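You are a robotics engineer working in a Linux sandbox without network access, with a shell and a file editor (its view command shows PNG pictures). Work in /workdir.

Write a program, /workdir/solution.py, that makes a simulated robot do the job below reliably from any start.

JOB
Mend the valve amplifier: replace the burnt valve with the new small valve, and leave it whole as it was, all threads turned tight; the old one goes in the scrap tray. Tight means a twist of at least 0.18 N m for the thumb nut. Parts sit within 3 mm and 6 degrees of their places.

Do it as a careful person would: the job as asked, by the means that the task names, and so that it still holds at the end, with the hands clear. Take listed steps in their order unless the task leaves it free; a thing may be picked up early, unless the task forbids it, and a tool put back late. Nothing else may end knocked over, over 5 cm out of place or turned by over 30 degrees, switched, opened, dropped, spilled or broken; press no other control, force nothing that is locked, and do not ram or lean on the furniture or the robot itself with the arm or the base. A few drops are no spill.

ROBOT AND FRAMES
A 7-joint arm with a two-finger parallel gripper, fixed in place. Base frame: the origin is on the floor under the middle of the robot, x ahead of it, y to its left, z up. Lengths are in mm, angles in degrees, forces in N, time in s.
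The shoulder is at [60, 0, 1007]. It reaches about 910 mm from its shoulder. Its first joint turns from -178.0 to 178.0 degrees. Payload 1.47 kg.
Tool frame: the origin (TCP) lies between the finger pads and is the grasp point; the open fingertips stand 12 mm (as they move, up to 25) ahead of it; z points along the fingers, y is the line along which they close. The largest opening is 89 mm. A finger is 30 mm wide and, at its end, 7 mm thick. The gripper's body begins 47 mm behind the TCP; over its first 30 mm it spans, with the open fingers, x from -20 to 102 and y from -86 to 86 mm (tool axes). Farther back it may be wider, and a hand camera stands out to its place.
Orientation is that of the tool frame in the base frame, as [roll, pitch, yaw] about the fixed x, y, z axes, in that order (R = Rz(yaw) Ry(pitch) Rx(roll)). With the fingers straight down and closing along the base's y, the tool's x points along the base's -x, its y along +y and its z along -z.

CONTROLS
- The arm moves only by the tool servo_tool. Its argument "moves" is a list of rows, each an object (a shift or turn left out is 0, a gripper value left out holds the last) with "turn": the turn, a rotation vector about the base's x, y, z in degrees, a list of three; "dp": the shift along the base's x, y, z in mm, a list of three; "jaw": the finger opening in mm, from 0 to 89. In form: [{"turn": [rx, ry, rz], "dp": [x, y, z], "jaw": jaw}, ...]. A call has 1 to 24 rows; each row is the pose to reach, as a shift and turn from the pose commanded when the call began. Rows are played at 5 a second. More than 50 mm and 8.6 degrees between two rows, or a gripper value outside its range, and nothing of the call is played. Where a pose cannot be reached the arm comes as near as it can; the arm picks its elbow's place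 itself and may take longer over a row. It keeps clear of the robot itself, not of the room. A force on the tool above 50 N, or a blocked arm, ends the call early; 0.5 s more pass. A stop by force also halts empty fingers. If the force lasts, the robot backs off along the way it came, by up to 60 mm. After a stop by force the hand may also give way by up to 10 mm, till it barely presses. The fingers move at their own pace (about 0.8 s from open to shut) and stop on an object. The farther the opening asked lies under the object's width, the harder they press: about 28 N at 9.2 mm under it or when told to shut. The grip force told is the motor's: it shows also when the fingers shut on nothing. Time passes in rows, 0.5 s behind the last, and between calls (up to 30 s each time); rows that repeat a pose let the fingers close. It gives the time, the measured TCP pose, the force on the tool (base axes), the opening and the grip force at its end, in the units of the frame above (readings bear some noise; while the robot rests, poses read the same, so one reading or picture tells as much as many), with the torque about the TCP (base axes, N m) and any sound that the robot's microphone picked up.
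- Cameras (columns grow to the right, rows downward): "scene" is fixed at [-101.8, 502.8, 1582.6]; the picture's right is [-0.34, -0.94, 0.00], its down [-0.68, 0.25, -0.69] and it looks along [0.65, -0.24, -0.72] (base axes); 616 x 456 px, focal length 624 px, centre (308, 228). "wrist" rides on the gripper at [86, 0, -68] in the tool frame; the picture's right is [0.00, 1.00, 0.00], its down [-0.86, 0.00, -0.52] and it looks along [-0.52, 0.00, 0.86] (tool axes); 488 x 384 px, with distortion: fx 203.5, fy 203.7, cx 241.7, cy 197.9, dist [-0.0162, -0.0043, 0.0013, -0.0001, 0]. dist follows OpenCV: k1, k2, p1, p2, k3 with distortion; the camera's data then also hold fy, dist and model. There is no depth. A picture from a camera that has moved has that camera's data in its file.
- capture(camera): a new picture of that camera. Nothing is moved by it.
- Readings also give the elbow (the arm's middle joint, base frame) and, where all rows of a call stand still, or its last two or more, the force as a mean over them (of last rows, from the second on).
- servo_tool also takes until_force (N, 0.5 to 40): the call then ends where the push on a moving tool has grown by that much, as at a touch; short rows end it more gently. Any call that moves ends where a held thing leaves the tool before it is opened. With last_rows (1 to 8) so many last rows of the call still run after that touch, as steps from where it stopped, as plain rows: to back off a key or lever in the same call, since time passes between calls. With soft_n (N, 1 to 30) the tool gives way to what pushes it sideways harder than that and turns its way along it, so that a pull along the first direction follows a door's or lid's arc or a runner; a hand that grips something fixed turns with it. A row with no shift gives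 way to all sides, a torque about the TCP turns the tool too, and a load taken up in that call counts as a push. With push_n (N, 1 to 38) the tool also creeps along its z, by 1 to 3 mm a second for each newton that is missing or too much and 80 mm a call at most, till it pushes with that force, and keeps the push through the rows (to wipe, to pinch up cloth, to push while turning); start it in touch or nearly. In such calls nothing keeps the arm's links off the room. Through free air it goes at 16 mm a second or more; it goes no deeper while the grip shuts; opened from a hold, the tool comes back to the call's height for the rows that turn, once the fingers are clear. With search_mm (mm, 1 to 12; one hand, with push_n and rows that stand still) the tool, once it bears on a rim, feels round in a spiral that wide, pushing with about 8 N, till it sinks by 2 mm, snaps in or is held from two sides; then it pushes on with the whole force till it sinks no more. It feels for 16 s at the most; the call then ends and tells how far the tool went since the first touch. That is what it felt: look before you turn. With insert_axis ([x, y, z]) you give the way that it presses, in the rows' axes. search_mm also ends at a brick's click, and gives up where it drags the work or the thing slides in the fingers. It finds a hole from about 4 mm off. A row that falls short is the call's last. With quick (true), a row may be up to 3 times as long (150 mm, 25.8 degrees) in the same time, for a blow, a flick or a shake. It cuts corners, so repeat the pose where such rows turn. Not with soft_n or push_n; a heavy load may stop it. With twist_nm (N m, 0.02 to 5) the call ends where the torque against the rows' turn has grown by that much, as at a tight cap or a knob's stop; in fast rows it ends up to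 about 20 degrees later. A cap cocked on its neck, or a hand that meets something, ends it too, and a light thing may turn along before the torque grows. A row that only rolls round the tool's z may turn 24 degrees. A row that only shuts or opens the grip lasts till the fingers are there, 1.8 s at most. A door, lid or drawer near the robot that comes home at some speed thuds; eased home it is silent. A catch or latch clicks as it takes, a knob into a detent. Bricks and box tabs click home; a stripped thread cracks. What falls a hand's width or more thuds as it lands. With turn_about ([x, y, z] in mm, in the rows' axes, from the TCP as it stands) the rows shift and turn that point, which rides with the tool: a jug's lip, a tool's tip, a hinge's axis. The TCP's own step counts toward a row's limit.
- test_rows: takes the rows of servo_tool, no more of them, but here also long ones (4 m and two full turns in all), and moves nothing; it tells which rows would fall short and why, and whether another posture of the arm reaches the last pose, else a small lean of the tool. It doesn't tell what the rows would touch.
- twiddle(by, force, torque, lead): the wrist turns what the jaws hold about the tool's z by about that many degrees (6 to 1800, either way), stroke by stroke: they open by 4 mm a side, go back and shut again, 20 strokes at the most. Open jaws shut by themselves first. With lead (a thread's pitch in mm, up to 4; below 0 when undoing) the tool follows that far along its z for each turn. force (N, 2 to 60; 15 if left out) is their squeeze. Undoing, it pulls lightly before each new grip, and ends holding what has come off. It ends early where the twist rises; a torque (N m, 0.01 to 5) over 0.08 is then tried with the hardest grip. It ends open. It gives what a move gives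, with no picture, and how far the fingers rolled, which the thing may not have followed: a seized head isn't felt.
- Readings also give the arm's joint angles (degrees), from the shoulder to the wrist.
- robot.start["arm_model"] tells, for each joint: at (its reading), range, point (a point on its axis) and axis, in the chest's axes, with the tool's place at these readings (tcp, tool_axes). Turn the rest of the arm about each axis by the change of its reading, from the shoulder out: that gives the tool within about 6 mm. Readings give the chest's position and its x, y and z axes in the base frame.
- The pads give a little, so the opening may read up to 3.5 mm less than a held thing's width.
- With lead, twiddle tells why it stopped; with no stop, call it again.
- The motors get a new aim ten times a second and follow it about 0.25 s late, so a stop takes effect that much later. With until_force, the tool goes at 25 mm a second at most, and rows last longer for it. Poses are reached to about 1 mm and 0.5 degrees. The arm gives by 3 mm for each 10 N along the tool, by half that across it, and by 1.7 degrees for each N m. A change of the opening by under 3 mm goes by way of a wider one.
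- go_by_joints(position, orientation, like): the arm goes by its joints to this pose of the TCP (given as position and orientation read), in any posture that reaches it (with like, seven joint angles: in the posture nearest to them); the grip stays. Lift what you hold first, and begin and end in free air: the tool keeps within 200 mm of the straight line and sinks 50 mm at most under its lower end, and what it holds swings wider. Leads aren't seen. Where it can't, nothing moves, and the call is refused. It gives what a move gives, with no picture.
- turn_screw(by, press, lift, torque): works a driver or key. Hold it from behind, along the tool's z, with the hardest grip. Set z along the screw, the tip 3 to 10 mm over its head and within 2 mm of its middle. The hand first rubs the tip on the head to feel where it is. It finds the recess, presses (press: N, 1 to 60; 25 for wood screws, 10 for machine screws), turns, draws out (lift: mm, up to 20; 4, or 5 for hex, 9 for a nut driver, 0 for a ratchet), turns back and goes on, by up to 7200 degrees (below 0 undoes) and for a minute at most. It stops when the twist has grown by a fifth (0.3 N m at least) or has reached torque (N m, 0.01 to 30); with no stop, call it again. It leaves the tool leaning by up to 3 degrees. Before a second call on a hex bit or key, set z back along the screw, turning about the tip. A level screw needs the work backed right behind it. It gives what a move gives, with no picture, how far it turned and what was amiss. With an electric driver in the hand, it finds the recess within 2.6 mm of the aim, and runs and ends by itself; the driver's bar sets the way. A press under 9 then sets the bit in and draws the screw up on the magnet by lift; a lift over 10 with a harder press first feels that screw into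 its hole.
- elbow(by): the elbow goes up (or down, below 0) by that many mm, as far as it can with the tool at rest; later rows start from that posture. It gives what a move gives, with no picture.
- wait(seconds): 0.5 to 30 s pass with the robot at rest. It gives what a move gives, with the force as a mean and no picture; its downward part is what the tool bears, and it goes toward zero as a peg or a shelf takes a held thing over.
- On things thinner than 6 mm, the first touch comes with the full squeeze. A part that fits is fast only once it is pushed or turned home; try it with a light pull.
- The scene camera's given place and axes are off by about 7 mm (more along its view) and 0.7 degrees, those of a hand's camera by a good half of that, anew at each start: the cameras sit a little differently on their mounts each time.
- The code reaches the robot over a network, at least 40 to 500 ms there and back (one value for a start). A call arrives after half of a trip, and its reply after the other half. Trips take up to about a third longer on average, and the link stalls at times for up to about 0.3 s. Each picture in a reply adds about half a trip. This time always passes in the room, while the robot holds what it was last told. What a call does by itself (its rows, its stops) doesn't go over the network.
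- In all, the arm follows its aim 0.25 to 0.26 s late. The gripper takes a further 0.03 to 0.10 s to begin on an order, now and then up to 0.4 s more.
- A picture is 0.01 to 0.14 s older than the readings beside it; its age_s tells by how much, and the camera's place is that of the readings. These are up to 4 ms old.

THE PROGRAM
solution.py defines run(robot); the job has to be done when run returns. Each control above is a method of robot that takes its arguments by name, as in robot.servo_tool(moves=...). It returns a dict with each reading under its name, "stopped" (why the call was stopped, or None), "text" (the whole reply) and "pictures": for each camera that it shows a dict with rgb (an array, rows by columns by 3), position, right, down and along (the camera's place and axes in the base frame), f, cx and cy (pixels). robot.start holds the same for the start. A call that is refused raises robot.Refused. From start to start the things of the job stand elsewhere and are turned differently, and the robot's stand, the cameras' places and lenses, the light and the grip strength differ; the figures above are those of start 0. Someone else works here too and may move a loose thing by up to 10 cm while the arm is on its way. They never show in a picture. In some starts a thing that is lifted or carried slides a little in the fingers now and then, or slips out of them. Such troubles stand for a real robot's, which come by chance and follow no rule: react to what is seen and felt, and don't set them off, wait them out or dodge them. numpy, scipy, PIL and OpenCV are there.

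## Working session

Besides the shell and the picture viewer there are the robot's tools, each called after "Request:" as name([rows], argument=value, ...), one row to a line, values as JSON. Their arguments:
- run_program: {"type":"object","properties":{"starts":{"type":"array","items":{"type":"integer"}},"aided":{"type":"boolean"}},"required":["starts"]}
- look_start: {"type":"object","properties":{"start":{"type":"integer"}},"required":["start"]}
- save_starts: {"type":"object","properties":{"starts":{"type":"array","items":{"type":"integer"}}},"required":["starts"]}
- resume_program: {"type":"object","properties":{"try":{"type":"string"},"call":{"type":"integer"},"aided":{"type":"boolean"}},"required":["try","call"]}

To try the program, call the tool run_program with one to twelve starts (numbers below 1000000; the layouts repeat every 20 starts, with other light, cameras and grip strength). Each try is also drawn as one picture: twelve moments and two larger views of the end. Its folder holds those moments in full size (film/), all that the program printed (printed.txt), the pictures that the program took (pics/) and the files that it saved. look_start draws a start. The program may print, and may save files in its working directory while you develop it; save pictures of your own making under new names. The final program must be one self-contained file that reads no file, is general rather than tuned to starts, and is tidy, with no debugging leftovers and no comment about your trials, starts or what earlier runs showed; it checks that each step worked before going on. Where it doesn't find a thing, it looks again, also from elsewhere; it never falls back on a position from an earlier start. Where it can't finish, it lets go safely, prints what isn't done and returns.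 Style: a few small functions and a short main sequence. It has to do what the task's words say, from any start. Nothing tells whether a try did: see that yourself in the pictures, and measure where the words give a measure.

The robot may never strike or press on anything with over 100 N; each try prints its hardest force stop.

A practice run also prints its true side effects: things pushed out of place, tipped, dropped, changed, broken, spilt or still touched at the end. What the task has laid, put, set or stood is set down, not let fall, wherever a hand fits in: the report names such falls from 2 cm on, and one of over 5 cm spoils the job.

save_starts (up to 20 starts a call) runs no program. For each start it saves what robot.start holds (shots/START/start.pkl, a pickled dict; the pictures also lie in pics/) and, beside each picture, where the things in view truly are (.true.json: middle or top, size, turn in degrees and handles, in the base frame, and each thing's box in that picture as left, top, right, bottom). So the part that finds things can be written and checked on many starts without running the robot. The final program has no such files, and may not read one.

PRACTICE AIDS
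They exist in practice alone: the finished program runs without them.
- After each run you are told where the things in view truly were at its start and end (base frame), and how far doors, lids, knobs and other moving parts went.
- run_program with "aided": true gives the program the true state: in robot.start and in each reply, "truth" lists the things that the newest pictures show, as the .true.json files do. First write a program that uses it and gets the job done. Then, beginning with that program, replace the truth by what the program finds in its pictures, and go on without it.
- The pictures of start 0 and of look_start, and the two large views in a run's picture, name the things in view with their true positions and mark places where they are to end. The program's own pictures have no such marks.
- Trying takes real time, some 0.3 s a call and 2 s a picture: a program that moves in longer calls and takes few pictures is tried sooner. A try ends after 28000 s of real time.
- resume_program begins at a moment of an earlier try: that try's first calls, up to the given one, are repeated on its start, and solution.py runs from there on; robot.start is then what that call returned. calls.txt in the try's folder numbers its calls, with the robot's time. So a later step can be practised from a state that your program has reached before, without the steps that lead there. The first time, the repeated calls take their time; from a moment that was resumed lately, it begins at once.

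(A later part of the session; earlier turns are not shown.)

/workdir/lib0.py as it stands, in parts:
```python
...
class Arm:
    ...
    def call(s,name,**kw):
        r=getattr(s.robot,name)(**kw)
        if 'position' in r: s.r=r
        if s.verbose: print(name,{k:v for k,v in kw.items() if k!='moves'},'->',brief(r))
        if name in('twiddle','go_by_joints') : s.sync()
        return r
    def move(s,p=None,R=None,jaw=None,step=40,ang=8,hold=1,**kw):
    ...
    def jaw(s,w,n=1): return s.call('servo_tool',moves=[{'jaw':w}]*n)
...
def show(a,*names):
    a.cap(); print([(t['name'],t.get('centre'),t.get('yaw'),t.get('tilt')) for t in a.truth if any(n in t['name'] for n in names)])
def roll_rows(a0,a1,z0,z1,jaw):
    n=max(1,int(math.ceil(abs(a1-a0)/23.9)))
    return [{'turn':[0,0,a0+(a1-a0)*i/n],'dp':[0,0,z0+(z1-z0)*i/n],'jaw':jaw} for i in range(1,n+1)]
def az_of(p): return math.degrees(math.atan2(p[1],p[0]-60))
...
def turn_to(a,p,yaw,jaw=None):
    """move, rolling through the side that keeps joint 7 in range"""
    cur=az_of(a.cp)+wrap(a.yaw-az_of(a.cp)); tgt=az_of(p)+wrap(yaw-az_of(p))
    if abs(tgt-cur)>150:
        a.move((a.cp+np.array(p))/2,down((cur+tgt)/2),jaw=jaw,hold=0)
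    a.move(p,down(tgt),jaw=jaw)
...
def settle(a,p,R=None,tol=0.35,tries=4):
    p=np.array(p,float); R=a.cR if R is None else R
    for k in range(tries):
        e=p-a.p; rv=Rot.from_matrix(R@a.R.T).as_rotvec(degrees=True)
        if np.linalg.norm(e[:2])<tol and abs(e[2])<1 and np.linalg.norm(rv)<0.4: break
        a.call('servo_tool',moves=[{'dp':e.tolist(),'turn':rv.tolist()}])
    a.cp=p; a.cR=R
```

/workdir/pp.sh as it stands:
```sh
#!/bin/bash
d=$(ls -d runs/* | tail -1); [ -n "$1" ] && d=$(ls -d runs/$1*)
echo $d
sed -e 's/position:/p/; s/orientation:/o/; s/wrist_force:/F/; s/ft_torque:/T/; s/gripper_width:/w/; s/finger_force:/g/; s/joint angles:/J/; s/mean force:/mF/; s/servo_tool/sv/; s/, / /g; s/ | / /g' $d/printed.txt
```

```bash
cd /workdir; ./pp.sh | sed 's/J \[[^]]*\]//; s/o \[[^]]*\]//' | grep -v 'move to'; tail -1 runs/014_start0/calls.txt
```

```text
runs/014_start0
  move t jaw 40
sv {} -> t: 367.7 p [365.4 520.1 850.4]  F [-0.5 0.9 0.7] T [0.02 0.03 0.0] w 39.9 g 0.2 
  move t jaw None
sv {} -> t: 369.3 p [364.7 520.0 807.3]  F [-0.2 -1.6 -0.5] T [0.0 0.0 0.01] w 39.9 g 0.2 
sv {} -> t: 370.9 p [364.6 520.0 807.1]  F [-0.4 0.8 0.2] mF [0.05 -0.12 0.09] T [0.0 0.0 0.01] w 20.5 g 27.9 
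wait {'seconds': 0.5} -> t: 372.3 p [364.6 520.0 807.1]  F [-0.7 -0.4 0.0] mF [0.03 -0.19 0.41] T [-0.05 0.01 0.0] w 20.5 g 28.0 
  move t jaw None
sv {} -> t: 374.9 p [365.5 519.3 958.9]  F [0.6 -0.9 0.7] T [0.01 0.02 -0.04] w 20.5 g 28.0 
[('small valve' [366.0 519.0 929.0] -57.0 0)]
  move t jaw None
sv {} -> t: 377.1 p [456.8 407.9 960.5]  F [0.4 -0.1 0.8] T [-0.01 -0.02 0.0] w 20.5 g 28.1 
sv {} -> t: 378.1 p [457.7 409.8 959.4]  F [0.1 0.4 -0.2] T [-0.01 0.04 -0.02] w 20.5 g 28.0 
sv {} -> t: 379.1 p [457.3 408.7 960.5]  F [1.4 0.0 -0.2] T [0.0 0.02 0.01] w 20.5 g 28.0 
  move t jaw None
sv {} -> t: 380.9 p [457.2 408.7 881.3]  F [-0.4 0.3 -0.2] T [0.0 -0.01 -0.02] w 20.5 g 28.6 
sv {} -> t: 381.9 p [457.5 409.3 879.4]  F [0.4 0.8 -0.2] T [0.0 0.02 0.02] w 20.5 g 28.1 
[('small valve' [458.0 409.0 849.0] -57.0 0)]
  move t jaw None
sv {'until_force': 20} -> t: 384.0 p [457.5 409.4 877.2]  F [0.8 -0.6 -0.5] mF [-0.01 -0.16 0.23] T [0.03 -0.01 0.0] w 20.5 g 28.0 
  move t jaw None
sv {'until_force': 20} -> t: 385.6 p [457.8 409.8 874.9]  F [0.8 -0.2 0.2] mF [-0.12 -0.24 -0.38] T [-0.02 0.03 -0.01] w 20.5 g 28.0 
  move t jaw None
sv {'until_force': 20} -> t: 387.3 p [457.9 410.0 872.6]  F [1.0 -0.6 0.0] mF [0.21 -0.35 0.03] T [0.02 0.02 -0.01] w 20.5 g 28.0 
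  move t jaw None
sv {'until_force': 20} -> t: 388.9 p [457.7 410.1 870.6]  F [-0.1 0.3 -0.3] mF [0.06 0.1 -0.16] T [0.0 -0.01 0.03] w 20.5 g 28.0 
  move t jaw None
sv {'until_force': 20} -> t: 390.5 p [457.6 409.6 869.7]  F [-2.0 -2.5 1.5] mF [-2.03 -1.72 0.98] T [-0.11 0.08 -0.01] w 20.5 g 28.4 
  move t jaw None
sv {'until_force': 20} -> t: 392.1 p [457.4 409.7 868.7]  F [-1.0 -2.6 2.6] mF [-2.09 -2.55 2.46] T [-0.16 0.12 -0.02] w 20.5 g 27.3 
  move t jaw None
sv {'until_force': 20} -> t: 393.7 p [457.4 409.7 867.6]  F [-2.5 -4.1 4.3] mF [-2.48 -3.52 4.76] T [-0.2 0.15 -0.01] w 20.5 g 28.0 
  move t jaw None
sv {'until_force': 20} -> t: 395.3 p [457.4 409.8 867.1]  F [-3.6 -4.7 6.5] mF [-3.21 -4.53 6.68] T [-0.24 0.15 0.03] w 20.5 g 27.9 
  move t jaw None
sv {'until_force': 20} -> t: 396.9 p [457.8 409.8 865.7]  F [-2.0 -3.8 6.6] mF [-2.83 -3.6 8.03] T [-0.19 0.16 0.0] w 20.5 g 28.5 
  move t jaw None
sv {'until_force': 20} -> t: 398.5 p [457.8 409.8 865.5]  F [-4.5 -4.4 9.6] mF [-3.21 -3.94 9.46] T [-0.27 0.19 -0.01] w 20.5 g 28.2 
  move t jaw None
sv {'until_force': 20} -> t: 400.1 p [457.8 409.8 862.4]  F [-2.7 -3.5 9.4] mF [-3.22 -3.68 8.21] T [-0.18 0.12 -0.04] w 20.5 g 27.4  heard: snap
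  move t jaw None
sv {'until_force': 20} -> t: 401.6 p [457.8 409.8 862.3]  F [-4.5 -4.3 11.9] mF [-3.95 -5.03 11.86] T [-0.24 0.19 -0.04] w 20.5 g 27.9 
  move t jaw None
sv {'until_force': 20} -> t: 403.3 p [457.8 409.8 862.3]  F [-5.6 -5.7 14.4] mF [-5.24 -6.01 15.21] T [-0.29 0.23 -0.02] w 20.5 g 28.2 
  move t jaw None
sv {'until_force': 20} -> t: 404.9 p [457.8 410.0 862.3]  F [-7.0 -9.0 21.0] mF [-6.67 -8.21 19.8] T [-0.38 0.29 0.02] w 20.5 g 27.7 
[('valve amplifier' [505.0 400.0 819.0] -46.0 0) ('small valve' [458.0 409.0 832.0] -57.0 1) ('amplifier leaflet' [625.0 611.0 883.0] -40.0 0)]
  move t jaw None
sv {} -> t: 406.8 p [457.7 409.9 862.3]  F [-2.4 -5.0 12.3] mF [-3.18 -5.37 11.87] T [-0.23 0.1 0.01] w 20.5 g 27.8 
  move t jaw None
sv {} -> t: 408.2 p [457.8 410.0 862.3]  F [-5.8 -8.6 18.5] mF [-6.27 -7.39 18.92] T [-0.29 0.25 -0.02] w 20.5 g 27.7 
sv {} -> t: 410.0 p [458.3 410.7 862.1]  F [0.8 0.0 -0.5] mF [-0.46 0.05 0.1] T [0.01 -0.01 0.01] w 39.7 g 0.1 
  move t jaw None
sv {} -> t: 411.6 p [455.2 410.5 949.6]  F [-0.2 0.6 0.1] T [0.01 0.01 -0.01] w 39.7 g 0.1 
[('small valve' [458.0 409.0 832.0] -57.0 1)]
  move t jaw 48
sv {} -> t: 414.2 p [250.8 475.7 950.1]  F [-0.1 -0.4 0.4] T [0.01 0.01 0.0] w 47.3 g 0.1 
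  move t jaw None
sv {} -> t: 416.1 p [249.9 475.8 803.6]  F [0.1 0.4 -0.4] T [0.02 0.04 -0.01] w 47.3 g 0.1 
sv {} -> t: 417.7 p [250.3 476.1 803.8]  F [0.0 -0.8 -0.5] mF [0.11 0.01 -0.04] T [0.0 -0.01 0.01] w 28.3 g 27.3 
  move t jaw None
sv {} -> t: 419.5 p [251.0 475.5 951.4]  F [0.3 -0.3 -0.6] T [0.0 0.02 0.0] w 28.3 g 27.2 
[('shield can' [252.0 474.0 930.0] -46.0 0)]
  move t jaw None
sv {} -> t: 422.1 p [459.7 408.9 952.3]  F [-0.3 -0.5 0.6] T [-0.02 -0.01 0.03] w 28.3 g 27.5 
sv {} -> t: 423.1 p [456.9 409.0 964.9]  F [0.2 -0.5 -0.3] T [0.01 0.03 0.02] w 28.3 g 27.8 
  move t jaw None
sv {} -> t: 424.4 p [455.7 410.1 931.4]  F [0.3 0.1 -0.8] T [0.0 0.0 0.0] w 28.3 g 28.0 
sv {} -> t: 425.3 p [457.1 409.1 929.8]  F [0.0 -0.8 -0.4] T [0.0 0.02 0.02] w 28.3 g 27.6 
[('shield can' [458.0 408.0 909.0] -46.0 0)]
  move t jaw None
sv {'until_force': 5} -> t: 428.8 p [457.5 408.2 880.7]  F [0.1 0.1 -0.9] T [-0.02 0.0 -0.01] w 28.3 g 28.4 
  move t jaw None
sv {'until_force': 20} -> t: 430.4 p [457.1 408.4 878.0]  F [0.7 1.3 0.4] mF [0.26 0.11 0.03] T [0.0 -0.02 -0.01] w 28.3 g 27.6 
  move t jaw None
sv {'until_force': 20} -> t: 432.0 p [456.5 408.1 876.2]  F [0.3 1.5 -0.9] mF [-0.15 1.96 -0.31] T [0.11 0.01 -0.01] w 28.3 g 27.6 
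  move t jaw None
sv {'until_force': 20} -> t: 433.6 p [456.7 408.2 875.1]  F [0.5 1.5 -0.1] mF [0.41 1.06 -0.14] T [0.07 0.01 0.02] w 28.3 g 27.8 
  move t jaw None
sv {'until_force': 20} -> t: 435.2 p [457.0 408.4 872.8]  F [-1.1 0.7 -1.1] mF [0.35 0.26 -0.03] T [0.03 0.02 -0.03] w 28.3 g 27.5 
  move t jaw None
sv {'until_force': 20} -> t: 436.8 p [456.9 408.3 870.6]  F [0.3 0.5 -0.1] mF [0.04 0.16 -0.11] T [-0.03 -0.05 0.0] w 28.3 g 27.8 
  move t jaw None
sv {'until_force': 20} -> t: 438.4 p [456.7 408.5 868.0]  F [-0.2 0.5 -1.2] mF [0.18 0.37 -0.54] T [-0.01 -0.03 -0.02] w 28.3 g 27.3 
  move t jaw None
sv {'until_force': 20} -> t: 440.0 p [457.0 408.4 865.8]  F [0.1 -0.1 0.5] mF [-0.19 -0.17 -0.22] T [0.04 0.0 -0.01] w 28.3 g 27.1 
  move t jaw None
sv {'until_force': 20} -> t: 441.6 p [457.1 408.5 865.7]  F [0.6 -0.2 2.4] mF [0.05 -0.53 1.63] T [-0.01 -0.03 -0.02] w 28.3 g 27.5 
  move t jaw None
sv {'until_force': 20} -> t: 443.2 p [457.1 408.4 865.7]  F [0.6 0.2 5.5] mF [0.18 0.15 5.15] T [0.1 -0.01 0.01] w 28.3 g 28.4 
  move t jaw None
sv {'until_force': 20} -> t: 444.8 p [456.4 409.6 860.4]  F [1.6 2.0 0.5] mF [0.73 1.79 1.8] T [0.13 -0.1 0.0] w 28.3 g 28.0 
  move t jaw None
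sv {'until_force': 20} -> t: 446.5 p [456.5 409.3 859.5]  F [1.6 2.6 1.2] mF [1.32 2.22 1.29] T [0.13 -0.07 -0.01] w 28.3 g 27.7 
  move t jaw None
sv {'until_force': 20} -> t: 448.1 p [456.6 409.7 857.2]  F [1.5 1.9 1.9] mF [1.21 2.53 1.11] T [0.13 -0.1 0.01] w 28.3 g 27.8 
  move t jaw None
sv {'until_force': 20} -> t: 449.6 p [456.5 409.8 854.8]  F [0.4 2.6 0.7] mF [0.19 3.03 1.37] T [0.2 0.02 0.01] w 28.3 g 28.0 
  move t jaw None
sv {'until_force': 20} -> t: 451.2 p [456.5 410.2 853.7]  F [-1.2 2.3 2.1] mF [-0.34 2.68 2.24] T [0.17 -0.11 0.01] w 28.3 g 27.8  heard: snap
[('valve amplifier' [505.0 400.0 819.0] -46.0 0) ('shield can' [458.0 409.0 833.0] -46.0 0) ('amplifier leaflet' [625.0 611.0 883.0] -40.0 0)]
  move t jaw None
sv {} -> t: 453.1 p [456.5 410.1 853.7]  F [2.3 5.4 -1.9] mF [1.81 5.73 -1.69] T [0.22 -0.14 0.02] w 28.3 g 28.2 
sv {} -> t: 454.9 p [456.4 410.1 853.7]  F [-1.1 -0.1 -0.5] mF [0.1 0.27 -0.13] T [-0.01 0.02 -0.01] w 48.2 g 0.0 
  move t jaw None
sv {} -> t: 456.5 p [457.6 407.1 959.7]  F [0.3 0.4 1.1] T [-0.01 -0.02 0.01] w 48.2 g 0.1 
[('shield can' [458.0 409.0 833.0] -46.0 0)]
262 456.8 s capture
```

```bash
cd /workdir; cat lib0.py > solution.py; cat >> solution.py <<'EOF'
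def run(robot):
    a=Arm(robot)
    G=np.array([374.3,356.]); M=np.array([485.1,380.3])
    turn_to(a,[*G,960],-46,jaw=70); settle(a,[*G,960],tol=0.6,tries=2)
    a.move([*G,820],step=20); settle(a,[*G,820],tol=0.6,tries=2)
    a.jaw(36,2); a.move([*G,975],step=20); show(a,'cage')
    a.move([*M,975]); settle(a,[*M,975],tol=0.6,tries=2); a.move([*M,895],step=15); settle(a,[*M,895],tol=0.6,tries=2); show(a,'cage')
    r=a.move([*M,864],step=2,until_force=4)
    show(a,'cage')
    a.jaw(70); a.move([*M,950]); show(a,'cage')
    N=np.array([484.7,239.3]); P=np.array([432.2,434.8])
    turn_to(a,[*N,950],az_of(N)+90,jaw=44); a.move([*N,800]); settle(a,[*N,800],tol=0.6,tries=2); a.move([*N,777.5],step=10); a.jaw(14,2)
    a.move([*N,950]); show(a,'nut')
    y0=az_of(P)+119
    turn_to(a,[*P,950],y0); settle(a,[*P,950],tol=0.6,tries=2); a.move([*P,920],step=15); settle(a,[*P,920],tol=0.6,tries=2); show(a,'nut')
    r=a.move([*P,905],step=1,until_force=3); show(a,'nut')
    for k in range(10):
        r=a.call('servo_tool',moves=roll_rows(0,-238,0,-238/360,14),twist_nm=0.12)
        if k<2: show(a,'nut')
        if r['stopped']: break
        a.call('servo_tool',moves=[{'jaw':32}]+roll_rows(0,238,0,0,32)+[{'jaw':14,'turn':[0,0,238]}])
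    show(a,'nut','amp')
    a.call('wait',seconds=0.5)
EOF
```

```text
(no output)
```

Request:
resume_program(try="runs/014_start0", call=262, aided=true)

```text
start 0: the program ran to its end; ended at 581 s after 58 calls; force stops 0; side effects: va nut a is still touched; picture: runs/015_start0/film.png
truly, at the start (base frame, mm): valve amplifier middle [506.0, 400.0, 819.0], turned -46.0 degrees; valve cage middle [485.0, 380.0, 838.0], turned -46.0 degrees; tall valve middle [485.0, 380.0, 838.0], turned -46.0 degrees; tall valve middle [513.0, 352.0, 838.0], turned -46.0 degrees; small valve middle [365.0, 520.0, 777.0], turned -57.0 degrees; shield can middle [458.0, 409.0, 833.0], turned -46.0 degrees; thumb nut middle [432.0, 435.0, 884.0], turned -46.0 degrees; thumb nut middle [538.0, 326.0, 884.0], turned -46.0 degrees; scrap top [749.0, 307.0, 754.0], turned -53.0 degrees
truly, at the end (base frame, mm): valve amplifier middle [505.0, 400.0, 819.0], turned -46.0 degrees; valve cage middle [484.0, 380.0, 838.0], turned -46.0 degrees; thumb nut middle [432.0, 435.0, 884.0], turned 28.0 degrees; thumb nut middle [528.0, 198.0, 758.0], turned -5.0 degrees; valve holder middle [416.0, 560.0, 762.0], turned -54.0 degrees; amplifier leaflet middle [625.0, 611.0, 883.0], turned -40.0 degrees; scrap tray middle [750.0, 307.0, 764.0], turned -53.0 degrees
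9.2 | position: [432.3, 435.0, 903.3] | orientation: [-179.9, -0.4, -69.8] | wrist_force: [-0.4, -0.7, -0.1] | ft_torque: [0.03, -0.03, -0.06] | gripper_width: 25.8 | finger_force: 27.7 | joint angles: [48.2, 22.9, 1.7, 97.5, -1.2, 59.8, 120.1]
servo_tool {} -> t: 563.9 | position: [432.5, 434.7, 904.7] | orientation: [-179.9, -0.2, 168.3] | wrist_force: [-1.1, -2.3, 3.2] | ft_torque: [-0.07, 0.01, 0.0] | gripper_width: 26.1 | finger_force: 28.2 | joint angles: [17.4, 27.9, 38.5, 96.6, -19.0, 62.4, -106.6]
servo_tool {'twist_nm': 0.12} -> t: 566.7 | position: [432.2, 434.8, 904.1] | orientation: [-179.8, -0.2, -69.7] | wrist_force: [1.0, 1.1, 1.7] | ft_torque: [-0.02, 0.02, 0.0] | gripper_width: 26.1 | finger_force: 28.2 | joint angles: [48.2, 22.6, 1.5, 97.7, -1.0, 59.5, 119.9]
servo_tool {} -> t: 570.9 | position: [432.4, 434.5, 902.9] | orientation: [-179.7, -0.2, 168.1] | wrist_force: [0.3, 0.0, -0.6] | ft_torque: [0.08, -0.01, 0.02] | gripper_width: 26.1 | finger_force: 28.4 | joint angles: [17.6, 28.1, 38.3, 96.6, -19.1, 62.4, -106.3]
servo_tool {'twist_nm': 0.12} -> t: 573.7 | position: [432.1, 434.9, 902.3] | orientation: [-179.7, -0.2, -69.8] | wrist_force: [-0.3, -1.0, 0.1] | ft_torque: [-0.01, -0.01, -0.02] | gripper_width: 26.1 | finger_force: 27.4 | joint angles: [48.4, 22.7, 1.3, 98.0, -0.9, 59.2, 119.9]
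servo_tool {} -> t: 578.1 | position: [431.7, 434.9, 902.3] | orientation: [180.0, -0.4, 168.2] | wrist_force: [-0.4, 0.4, -0.1] | ft_torque: [0.0, 0.03, 0.01] | gripper_width: 26.1 | finger_force: 27.8 | joint angles: [17.4, 28.0, 38.5, 97.0, -18.8, 61.9, -106.6]
servo_tool {'twist_nm': 0.12} -> t: 579.5 | position: [433.3, 433.5, 902.1] | orientation: [180.0, -0.4, 132.3] | wrist_force: [1.8, -3.0, 0.8] | ft_torque: [-0.05, 0.0, -0.04] | gripper_width: 24.6 | finger_force: 27.6 | joint angles: [22.0, 26.2, 32.2, 97.5, -15.2, 60.8, -73.2] | stopped in row 3: the torque grew by the amount asked; the commanded pose is now the measured one
[('valve amplifier', [505.0, 400.0, 819.0], -46.0, 0), ('thumb nut', [432.0, 435.0, 884.0], 28.0, 0), ('thumb nut', [528.0, 198.0, 758.0], -5.0, 0), ('amplifier leaflet', [625.0, 611.0, 883.0], -40.0, 0)]
wait {'seconds': 0.5} -> t: 581.1 | position: [433.3, 433.5, 902.1] | orientation: [180.0, -0.4, 132.4] | wrist_force: [1.3, -2.9, -0.1] | mean force: [1.68, -2.15, 0.47] | ft_torque: [0.01, -0.01, -0.01] | gripper_width: 24.6 | finger_force: 28.0 | joint angles: [22.0, 26.2, 32.2, 97.5, -15.2, 60.8, -73.3]
```

```bash
cd /workdir; ./pp.sh | sed 's/J \[[^]]*\]//' | grep -v 'move t'; tail -1 runs/015_start0/calls.txt
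```

```text
runs/015_start0
sv {} -> t: 460.4 p [416.8 382.2 957.7] o [-179.8 -0.2 44.0] F [1.4 0.3 0.5] T [0.02 -0.05 0.03] w 70.4 g 0.0 
sv {} -> t: 463.9 p [374.4 356.1 959.9] o [-179.8 -0.1 -46.0] F [-0.3 0.8 0.1] T [0.01 -0.01 0.01] w 70.4 g 0.0 
sv {} -> t: 466.3 p [373.5 357.0 819.7] o [-179.9 -0.1 -46.0] F [-0.1 0.1 -0.6] T [0.04 -0.05 0.01] w 70.4 g 0.0 
sv {} -> t: 467.3 p [374.0 355.8 819.8] o [-179.8 -0.1 -46.0] F [0.8 0.3 0.5] T [-0.04 0.01 0.01] w 70.4 g 0.1 
sv {} -> t: 468.9 p [374.0 355.9 820.0] o [-179.8 -0.1 -46.0] F [-0.8 -0.2 1.4] mF [-0.04 -0.45 0.47] T [0.13 0.3 0.11] w 50.2 g 27.8 
sv {} -> t: 471.6 p [375.8 354.7 975.4] o [-179.8 -0.1 -46.0] F [-1.5 -0.5 -2.4] T [0.0 0.01 0.03] w 50.2 g 27.9 
[('valve cage' [375.0 355.0 943.0] -46.0 0)]
sv {} -> t: 473.7 p [486.7 378.5 975.8] o [180.0 0.0 -46.1] F [0.0 0.4 -1.7] T [0.01 0.0 0.02] w 50.2 g 27.7 
sv {} -> t: 474.8 p [484.4 380.6 974.8] o [179.9 0.0 -46.1] F [-0.5 0.3 -2.1] T [0.0 -0.02 -0.02] w 50.2 g 28.6 
sv {} -> t: 475.8 p [485.7 380.1 975.4] o [180.0 0.0 -46.1] F [0.1 -0.8 -1.7] T [0.0 -0.01 -0.01] w 50.2 g 28.2 
sv {} -> t: 477.9 p [485.0 382.2 893.2] o [179.9 0.0 -46.1] F [0.5 0.4 -1.8] T [-0.02 0.0 0.0] w 50.2 g 28.0 
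sv {} -> t: 478.9 p [485.2 379.7 894.6] o [180.0 0.0 -46.1] F [0.0 -0.3 -1.2] T [-0.02 -0.02 0.0] w 50.2 g 27.6 
sv {} -> t: 479.9 p [485.3 379.7 895.1] o [179.9 0.0 -45.6] F [-0.7 -0.1 -1.3] T [-0.01 0.01 -0.01] w 50.2 g 27.5 
[('valve cage' [485.0 380.0 863.0] -46.0 0)]
sv {'until_force': 4} -> t: 484.2 p [485.1 378.8 870.2] o [-179.9 -0.1 -45.8] F [0.3 0.9 -1.3] T [-0.03 0.03 0.0] w 50.2 g 28.2  stopped in row 15: the force on the tool changed by as much as was asked; the commanded pose now lies on the row's line as far along as the tool got
[('valve cage' [485.0 380.0 838.0] -46.0 0)]
sv {} -> t: 485.9 p [485.0 378.9 870.4] o [-179.9 -0.1 -45.7] F [0.2 -0.1 0.0] mF [-0.02 0.27 -0.35] T [-0.01 -0.02 0.02] w 70.4 g 0.0 
sv {} -> t: 487.3 p [485.4 381.5 950.0] o [-179.9 -0.1 -45.7] F [0.7 -0.7 0.8] T [0.01 0.0 -0.02] w 70.4 g 0.0 
[('valve cage' [484.0 380.0 838.0] -46.0 0)]
sv {} -> t: 490.7 p [484.6 310.3 950.0] o [-179.8 -0.1 36.9] F [-0.4 -1.0 -0.6] T [0.0 -0.03 0.01] w 43.4 g 0.1 
sv {} -> t: 493.9 p [485.0 239.1 950.6] o [179.9 -0.1 119.7] F [0.2 -0.3 -0.4] T [0.0 0.01 -0.03] w 43.4 g 0.1 
sv {} -> t: 495.7 p [484.4 239.6 799.2] o [179.9 -0.1 119.6] F [-0.2 -0.2 1.4] T [-0.05 0.03 -0.02] w 43.4 g 0.1 
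sv {} -> t: 497.3 p [483.5 238.8 777.1] o [179.9 -0.1 119.6] F [0.9 -0.1 0.8] T [0.04 0.0 0.0] w 43.4 g 0.0 
sv {} -> t: 498.9 p [483.6 238.8 777.3] o [179.9 -0.1 119.6] F [0.7 0.4 -0.1] mF [-0.21 0.05 0.12] T [0.02 -0.02 0.01] w 25.5 g 28.1 
sv {} -> t: 500.9 p [485.0 239.2 951.2] o [179.9 -0.1 119.6] F [-0.1 -0.8 -0.6] T [-0.03 -0.04 -0.04] w 25.5 g 28.3 
[('thumb nut' [485.0 239.0 932.0] -15.0 0) ('thumb nut' [528.0 198.0 758.0] -5.0 0)]
sv {} -> t: 503.6 p [431.7 435.8 950.8] o [179.9 0.1 168.7] F [-0.1 0.5 -0.5] T [-0.02 0.0 -0.02] w 24.9 g 28.0 
sv {} -> t: 504.6 p [432.2 433.9 950.3] o [-180.0 0.1 168.1] F [0.3 0.5 -0.9] T [0.02 0.04 0.05] w 24.9 g 27.7 
sv {} -> t: 505.6 p [431.7 435.0 949.4] o [-180.0 0.1 168.6] F [-0.3 0.6 -0.8] T [-0.02 -0.02 -0.02] w 24.9 g 27.7 
sv {} -> t: 507.0 p [431.2 435.0 918.1] o [-180.0 0.1 168.6] F [-1.0 -0.1 -0.6] T [0.01 0.05 0.03] w 24.9 g 28.0 
sv {} -> t: 508.1 p [433.3 435.8 920.9] o [-180.0 0.1 168.6] F [0.2 -0.1 0.5] T [-0.01 -0.01 -0.05] w 24.9 g 28.3 
sv {} -> t: 509.0 p [431.8 434.7 920.2] o [179.9 -0.4 168.1] F [0.5 0.3 -0.2] T [-0.01 0.01 0.01] w 24.9 g 27.8 
[('thumb nut' [432.0 435.0 901.0] 33.0 1) ('thumb nut' [528.0 198.0 758.0] -5.0 0)]
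sv {'until_force': 3} -> t: 512.9 p [432.2 434.7 908.9] o [179.9 -0.4 168.1] F [-1.1 -0.3 0.1] T [-0.02 -0.02 0.01] w 24.9 g 27.8  stopped in row 13: the force on the tool changed by as much as was asked; the commanded pose now lies on the row's line as far along as the tool got
[('thumb nut' [432.0 435.0 890.0] 33.0 0) ('thumb nut' [528.0 198.0 758.0] -5.0 0)]
sv {'twist_nm': 0.12} -> t: 516.1 p [432.5 434.7 908.1] o [-180.0 -0.4 -69.5] F [0.0 0.2 0.1] T [-0.04 0.04 0.03] w 25.1 g 27.6 
[('thumb nut' [432.0 435.0 889.0] 156.0 0) ('thumb nut' [528.0 198.0 758.0] -5.0 0)]
sv {} -> t: 520.5 p [433.1 434.5 908.6] o [179.9 -0.3 168.3] F [0.8 -0.1 0.4] T [0.02 0.0 0.04] w 25.1 g 27.7 
sv {'twist_nm': 0.12} -> t: 523.3 p [432.1 435.0 907.8] o [-179.9 -0.2 -69.8] F [-1.4 3.5 -0.9] T [0.01 0.02 0.03] w 25.1 g 28.2 
[('thumb nut' [432.0 435.0 889.0] -83.0 0) ('thumb nut' [528.0 198.0 758.0] -5.0 0)]
sv {} -> t: 527.7 p [432.4 434.5 907.0] o [179.9 -0.3 168.4] F [0.5 1.6 0.4] T [0.04 0.01 0.03] w 25.1 g 27.7 
sv {'twist_nm': 0.12} -> t: 530.6 p [432.3 434.4 906.3] o [-179.9 -0.2 -70.2] F [1.7 2.9 0.0] T [-0.04 0.02 0.03] w 25.1 g 27.9 
sv {} -> t: 534.8 p [432.3 434.5 906.8] o [-180.0 -0.2 168.2] F [1.4 2.0 0.2] T [-0.02 0.0 0.02] w 25.8 g 28.2 
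sv {'twist_nm': 0.12} -> t: 537.5 p [432.3 434.5 906.1] o [-179.9 -0.3 -69.8] F [-0.5 1.1 0.5] T [0.02 0.07 -0.04] w 25.8 g 28.6 
sv {} -> t: 541.7 p [432.6 434.5 906.2] o [180.0 -0.3 168.5] F [0.1 -0.1 -0.1] T [0.02 0.0 0.02] w 25.8 g 28.0 
sv {'twist_nm': 0.12} -> t: 544.5 p [432.4 435.0 905.7] o [-179.8 -0.2 -69.8] F [1.2 2.1 -0.2] T [-0.04 0.04 0.04] w 25.8 g 27.9 
sv {} -> t: 548.7 p [432.9 434.5 905.2] o [-179.9 -0.4 168.6] F [-0.3 0.6 -0.2] T [-0.01 -0.02 0.05] w 25.8 g 27.6 
sv {'twist_nm': 0.12} -> t: 551.5 p [432.3 435.0 904.7] o [-179.9 -0.2 -69.8] F [-1.1 3.7 0.4] T [-0.03 0.01 0.02] w 25.8 g 28.3 
sv {} -> t: 555.6 p [432.4 434.7 903.8] o [-179.9 -0.4 168.3] F [-0.7 1.1 -0.7] T [0.01 0.02 0.02] w 25.8 g 27.5 
sv {'twist_nm': 0.12} -> t: 559.2 p [432.3 435.0 903.3] o [-179.9 -0.4 -69.8] F [-0.4 -0.7 -0.1] T [0.03 -0.03 -0.06] w 25.8 g 27.7 
sv {} -> t: 563.9 p [432.5 434.7 904.7] o [-179.9 -0.2 168.3] F [-1.1 -2.3 3.2] T [-0.07 0.01 0.0] w 26.1 g 28.2 
sv {'twist_nm': 0.12} -> t: 566.7 p [432.2 434.8 904.1] o [-179.8 -0.2 -69.7] F [1.0 1.1 1.7] T [-0.02 0.02 0.0] w 26.1 g 28.2 
sv {} -> t: 570.9 p [432.4 434.5 902.9] o [-179.7 -0.2 168.1] F [0.3 0.0 -0.6] T [0.08 -0.01 0.02] w 26.1 g 28.4 
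sv {'twist_nm': 0.12} -> t: 573.7 p [432.1 434.9 902.3] o [-179.7 -0.2 -69.8] F [-0.3 -1.0 0.1] T [-0.01 -0.01 -0.02] w 26.1 g 27.4 
sv {} -> t: 578.1 p [431.7 434.9 902.3] o [180.0 -0.4 168.2] F [-0.4 0.4 -0.1] T [0.0 0.03 0.01] w 26.1 g 27.8 
sv {'twist_nm': 0.12} -> t: 579.5 p [433.3 433.5 902.1] o [180.0 -0.4 132.3] F [1.8 -3.0 0.8] T [-0.05 0.0 -0.04] w 24.6 g 27.6  stopped in row 3: the torque grew by the amount asked; the commanded pose is now the measured one
[('valve amplifier' [505.0 400.0 819.0] -46.0 0) ('thumb nut' [432.0 435.0 884.0] 28.0 0) ('thumb nut' [528.0 198.0 758.0] -5.0 0) ('amplifier leaflet' [625.0 611.0 883.0] -40.0 0)]
wait {'seconds': 0.5} -> t: 581.1 p [433.3 433.5 902.1] o [180.0 -0.4 132.4] F [1.3 -2.9 -0.1] mF [1.68 -2.15 0.47] T [0.01 -0.01 -0.01] w 24.6 g 28.0 
320 581.1 s wait
```

```bash
cd /workdir; ls; cat lib0.py; cat tools.py; cat pp.sh; cat mont.py; ls runs
```

```text
lib0.py
mont.py
pics
pp.sh
runs
shots
solution.py
start0
tools.py
view
import numpy as np, json, math, time
from scipy.spatial.transform import Rotation as Rot

def rot_of(r): return Rot.from_euler('xyz', r['orientation'], degrees=True).as_matrix()
def Rz(a): return Rot.from_euler('z', a, degrees=True).as_matrix()
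def wrap(a): return (a+180)%360-180
def down(yaw, tilt=0.0):
    """tool pointing down, tool x along heading yaw; tilt about tool y"""
    c,s=math.cos(math.radians(yaw)),math.sin(math.radians(yaw))
    R=np.array([[c,s,0],[s,-c,0],[0,0,-1.0]])
    return R@Rot.from_euler('y',tilt,degrees=True).as_matrix()
CAM_P=np.array([86,0,-68.])
CAM_R=np.array([[0,1,0],[-0.8556,0,-0.5177],[-0.5177,0,0.8556]]).T
def cam_to(cam_pos,along,right):
    along=np.array(along,float);along/=np.linalg.norm(along)
    right=np.array(right,float);right-=along*(right@along);right/=np.linalg.norm(right)
    C=np.array([right,np.cross(along,right),along]).T
    R=Rot.from_matrix(C@CAM_R.T).as_matrix()
    return np.array(cam_pos)-R@CAM_P,R
class Fail(Exception): pass
def brief(r):
    t=r['text'].split('\n')
    keep=[l for l in t if not l.startswith(('chest','elbow','joints allow','stops so far'))]
    return ' | '.join(keep)
class Arm:
    def __init__(s, robot):
        s.robot=robot; s.r=robot.start; s.verbose=True
        if 'position' not in s.r: s.r=robot.wait(seconds=0.5)
        s.sync()
    def sync(s): s.cp=s.p; s.cR=s.R
    @property
    def p(s): return np.array(s.r['position'],float)
    @property
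    def R(s): return rot_of(s.r)
    @property
    def yaw(s): R=s.R; return math.degrees(math.atan2(R[1,0],R[0,0]))
    def call(s,name,**kw):
        r=getattr(s.robot,name)(**kw)
        if 'position' in r: s.r=r
        if s.verbose: print(name,{k:v for k,v in kw.items() if k!='moves'},'->',brief(r))
        if name in('twiddle','go_by_joints') : s.sync()
        return r
    def move(s,p=None,R=None,jaw=None,step=40,ang=8,hold=1,**kw):
        p=s.cp if p is None else np.array(p,float); R=s.cR if R is None else R
        if s.verbose: print('  move to',p.round(1),'jaw',jaw)
        while True:
            dp=p-s.cp; rv=Rot.from_matrix(R@s.cR.T).as_rotvec(degrees=True)
            n=max(1,int(math.ceil(max(np.linalg.norm(dp)/step,np.linalg.norm(rv)/ang))))
            fr=([i/n for i in range(1,n+1)]+[1]*hold)
            last=len(fr)<=24
            fr=fr[:24]
            rows=[]
            for f in fr:
                row={'dp':(dp*f).tolist(),'turn':(rv*f).tolist()}
                if jaw is not None: row['jaw']=jaw
                rows.append(row)
            r=s.call('servo_tool',moves=rows,**kw)
            if r['stopped'] or 'out of reach' in r['text'] or 'now the measured' in r['text']:
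                s.sync()
                if not kw: raise Fail('move')
                return r
            s.cp=s.cp+dp*fr[-1]; s.cR=Rot.from_rotvec(rv*fr[-1],degrees=True).as_matrix()@s.cR
            if 'push_n' in kw or 'soft_n' in kw: s.sync()
            if last or fr[-1]==1: return r
    def rel(s,dp,**kw): return s.move(s.cp+np.array(dp,float),**kw)
    def jaw(s,w,n=1): return s.call('servo_tool',moves=[{'jaw':w}]*n)
    def joints_to(s,p,R,j7=None):
        az=math.degrees(math.atan2(p[1],p[0]-60))
        yaw=math.degrees(math.atan2(R[1,0],R[0,0]))
        like=[az,10,0,80,0,80,wrap(az-yaw) if j7 is None else j7]
        r=s.call('go_by_joints',position=list(map(float,p)),orientation=Rot.from_matrix(R).as_euler('xyz',degrees=True).tolist(),like=like)
        s.cp=np.array(p,float); s.cR=R
        return r
    def cap(s,cam='wrist'):
        r=s.robot.capture(camera=cam); s.truth=r.get('truth'); return r['pictures'][cam]
def find(truth,name): return [t for t in truth if t['name']==name]
def show(a,*names):
    a.cap(); print([(t['name'],t.get('centre'),t.get('yaw'),t.get('tilt')) for t in a.truth if any(n in t['name'] for n in names)])
def roll_rows(a0,a1,z0,z1,jaw):
    n=max(1,int(math.ceil(abs(a1-a0)/23.9)))
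    return [{'turn':[0,0,a0+(a1-a0)*i/n],'dp':[0,0,z0+(z1-z0)*i/n],'jaw':jaw} for i in range(1,n+1)]
def az_of(p): return math.degrees(math.atan2(p[1],p[0]-60))
def set_down(a,xy,z_expect,jaw,force=4):
    a.move([xy[0],xy[1],z_expect+6])
    r=a.move([xy[0],xy[1],z_expect-8],step=2,until_force=force)
    a.jaw(jaw)
    return r
def turn_to(a,p,yaw,jaw=None):
    """move, rolling through the side that keeps joint 7 in range"""
    cur=az_of(a.cp)+wrap(a.yaw-az_of(a.cp)); tgt=az_of(p)+wrap(yaw-az_of(p))
    if abs(tgt-cur)>150:
        a.move((a.cp+np.array(p))/2,down((cur+tgt)/2),jaw=jaw,hold=0)
    a.move(p,down(tgt),jaw=jaw)
def undo_nut(a,xy):
    y0=az_of(xy)-119
    turn_to(a,[xy[0],xy[1],950],y0,jaw=40)
    a.move([xy[0],xy[1],903],step=15)
    for k in range(9):
        a.call('servo_tool',moves=[{'jaw':16}]+roll_rows(0,238,0,238/360,16)+[{'jaw':32,'turn':[0,0,238],'dp':[0,0,238/360]}]+roll_rows(238,0,238/360,238/360,32))
    a.call('servo_tool',moves=[{'jaw':16}]+roll_rows(0,119,0,0.3,16))
    r=a.call('servo_tool',moves=[{'dp':[0,0,2]}]*3)
    a.sync()
    a.rel([0,0,30],step=10)
def settle(a,p,R=None,tol=0.35,tries=4):
    p=np.array(p,float); R=a.cR if R is None else R
    for k in range(tries):
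        e=p-a.p; rv=Rot.from_matrix(R@a.R.T).as_rotvec(degrees=True)
        if np.linalg.norm(e[:2])<tol and abs(e[2])<1 and np.linalg.norm(rv)<0.4: break
        a.call('servo_tool',moves=[{'dp':e.tolist(),'turn':rv.tolist()}])
    a.cp=p; a.cR=R
import numpy as np, json, pickle, cv2
def load_cam(p):
    c=json.load(open(p)); 
    for k in ('position','right','down','along'): c[k]=np.array(c[k],float)
    return c
def ray(c,u,v):
    K=np.array([[c['f'],0,c['cx']],[0,c.get('fy',c['f']),c['cy']],[0,0,1]])
    x,y=cv2.undistortPoints(np.array([[[u,v]]],float),K,np.array(c.get('dist',[0]*5),float))[0,0]
    return c['right']*x+c['down']*y+c['along']
def onz(c,u,v,z):
    d=ray(c,u,v); return c['position']+d*(z-c['position'][2])/d[2]
def proj(c,P):
    P=np.atleast_2d(P)-c['position']
    x=P@c['right']/(P@c['along']); y=P@c['down']/(P@c['along'])
    k1,k2,p1,p2,k3=c.get('dist',[0]*5); r2=x*x+y*y; f=1+k1*r2+k2*r2*r2+k3*r2**3
    xd=x*f+2*p1*x*y+p2*(r2+2*x*x); yd=y*f+p1*(r2+2*y*y)+2*p2*x*y
    return np.stack([c['f']*xd+c['cx'],c.get('fy',c['f'])*yd+c['cy']],1)
def ortho(c,img,z,x0,x1,y0,y1,res,origin=(0,0),yaw=0):
    xs=np.arange(x0,x1,res); ys=np.arange(y1,y0,-res)
    X,Y=np.meshgrid(xs,ys); a=np.radians(yaw)
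    P=np.stack([origin[0]+X*np.cos(a)-Y*np.sin(a),origin[1]+X*np.sin(a)+Y*np.cos(a),np.full_like(X,z,dtype=float)],-1).reshape(-1,3)
    uv=proj(c,P).astype(np.float32)
    uv[((P-c['position'])@c['along'])<10]=-100
    uv=uv.reshape(X.shape+(2,))
    return cv2.remap(img,uv[...,0],uv[...,1],cv2.INTER_LINEAR)
def truth(s):
    out=[]
    for c in ('scene','wrist'): out+=json.load(open(f'shots/{s}/pics/000_{c}.true.json'))['things']
    return out
#!/bin/bash
d=$(ls -d runs/* | tail -1); [ -n "$1" ] && d=$(ls -d runs/$1*)
echo $d
sed -e 's/position:/p/; s/orientation:/o/; s/wrist_force:/F/; s/ft_torque:/T/; s/gripper_width:/w/; s/finger_force:/g/; s/joint angles:/J/; s/mean force:/mF/; s/servo_tool/sv/; s/, / /g; s/ | / /g' $d/printed.txt
import sys
from PIL import Image, ImageDraw
def mont(paths,out,cols=2,scale=1.0,crop=None):
    ims=[Image.open(p).convert('RGB') for p in paths]
    if crop: ims=[i.crop(crop) for i in ims]
    ims=[i.resize((int(i.width*scale),int(i.height*scale)),Image.LANCZOS) for i in ims]
    w=max(i.width for i in ims);h=max(i.height for i in ims)
    M=Image.new('RGB',(w*cols,h*((len(ims)+cols-1)//cols)))
    for k,i in enumerate(ims):
        ImageDraw.Draw(i).text((2,2),paths[k].split('/')[-1],fill=(0,255,0))
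        M.paste(i,((k%cols)*w,(k//cols)*h))
    M.save(out)
if __name__=='__main__':
    out=sys.argv[1];cols=int(sys.argv[2]);scale=float(sys.argv[3]);a=sys.argv[4:]
    crop=None
    if a[0].startswith('crop='): crop=tuple(map(int,a[0][5:].split(',')));a=a[1:]
    mont(a,out,cols,scale,crop)
002_start1
003_start0
004_start8
005_start0
006_start0
007_start0
008_start0
009_start0
010_start0
011_start0
012_start0
013_start0
014_start0
015_start0
```

```bash
cd /workdir; sed -n '/^def run/,$p' solution.py; cat shots/0/pics/*scene*.true.json | head -c 5000; ls shots/0 shots/0/pics
```

```text
def run(robot):
    a=Arm(robot)
    G=np.array([374.3,356.]); M=np.array([485.1,380.3])
    turn_to(a,[*G,960],-46,jaw=70); settle(a,[*G,960],tol=0.6,tries=2)
    a.move([*G,820],step=20); settle(a,[*G,820],tol=0.6,tries=2)
    a.jaw(36,2); a.move([*G,975],step=20); show(a,'cage')
    a.move([*M,975]); settle(a,[*M,975],tol=0.6,tries=2); a.move([*M,895],step=15); settle(a,[*M,895],tol=0.6,tries=2); show(a,'cage')
    r=a.move([*M,864],step=2,until_force=4)
    show(a,'cage')
    a.jaw(70); a.move([*M,950]); show(a,'cage')
    N=np.array([484.7,239.3]); P=np.array([432.2,434.8])
    turn_to(a,[*N,950],az_of(N)+90,jaw=44); a.move([*N,800]); settle(a,[*N,800],tol=0.6,tries=2); a.move([*N,777.5],step=10); a.jaw(14,2)
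    a.move([*N,950]); show(a,'nut')
    y0=az_of(P)+119
    turn_to(a,[*P,950],y0); settle(a,[*P,950],tol=0.6,tries=2); a.move([*P,920],step=15); settle(a,[*P,920],tol=0.6,tries=2); show(a,'nut')
    r=a.move([*P,905],step=1,until_force=3); show(a,'nut')
    for k in range(10):
        r=a.call('servo_tool',moves=roll_rows(0,-238,0,-238/360,14),twist_nm=0.12)
        if k<2: show(a,'nut')
        if r['stopped']: break
        a.call('servo_tool',moves=[{'jaw':32}]+roll_rows(0,238,0,0,32)+[{'jaw':14,'turn':[0,0,238]}])
    show(a,'nut','amp')
    a.call('wait',seconds=0.5)
{"time_s": 0.0, "things": [{"name": "valve amplifier", "centre": [506.0, 400.0, 819.0], "size": [220.0, 140.0, 138.0], "yaw": -46.0, "tilt": 0, "foot_top_z": [750.0, 888.0], "box": [163, 220, 308, 372]}, {"name": "valve cage", "centre": [485.0, 380.0, 838.0], "size": [180.0, 50.0, 76.0], "yaw": -46.0, "tilt": 0, "foot_top_z": [800.0, 876.0], "box": [205, 217, 294, 342]}, {"name": "tall valve", "centre": [485.0, 380.0, 838.0], "size": [22.0, 22.0, 65.0], "yaw": -46.0, "tilt": 0, "foot_top_z": [805.0, 870.0]}, {"name": "tall valve", "centre": [513.0, 352.0, 838.0], "size": [22.0, 22.0, 65.0], "yaw": -46.0, "tilt": 0, "foot_top_z": [805.0, 870.0]}, {"name": "small valve", "centre": [365.0, 520.0, 777.0], "size": [21.0, 21.0, 54.0], "yaw": -57.0, "tilt": 0, "foot_top_z": [750.0, 804.0], "box": [177, 379, 195, 405]}, {"name": "shield can", "centre": [458.0, 409.0, 833.0], "size": [28.0, 28.0, 65.0], "yaw": -46.0, "tilt": 0, "foot_top_z": [800.0, 865.0]}, {"name": "thumb nut", "centre": [432.0, 435.0, 884.0], "size": [26.0, 26.0, 16.0], "yaw": -46.0, "tilt": 0, "foot_top_z": [876.0, 892.0], "box": [214, 284, 234, 304]}, {"name": "thumb nut", "centre": [538.0, 326.0, 884.0], "size": [26.0, 26.0, 16.0], "yaw":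 -46.0, "tilt": 0, "foot_top_z": [876.0, 892.0], "box": [266, 215, 284, 231]}, {"name": "scrap", "top": [749.0, 307.0, 754.0], "size": [114.0, 94.0], "yaw": -53.0}]}shots/0:
pics
start.pkl

shots/0/pics:
000_scene.json
000_scene.png
000_scene.true.json
000_wrist.json
000_wrist.png
000_wrist.true.json
```

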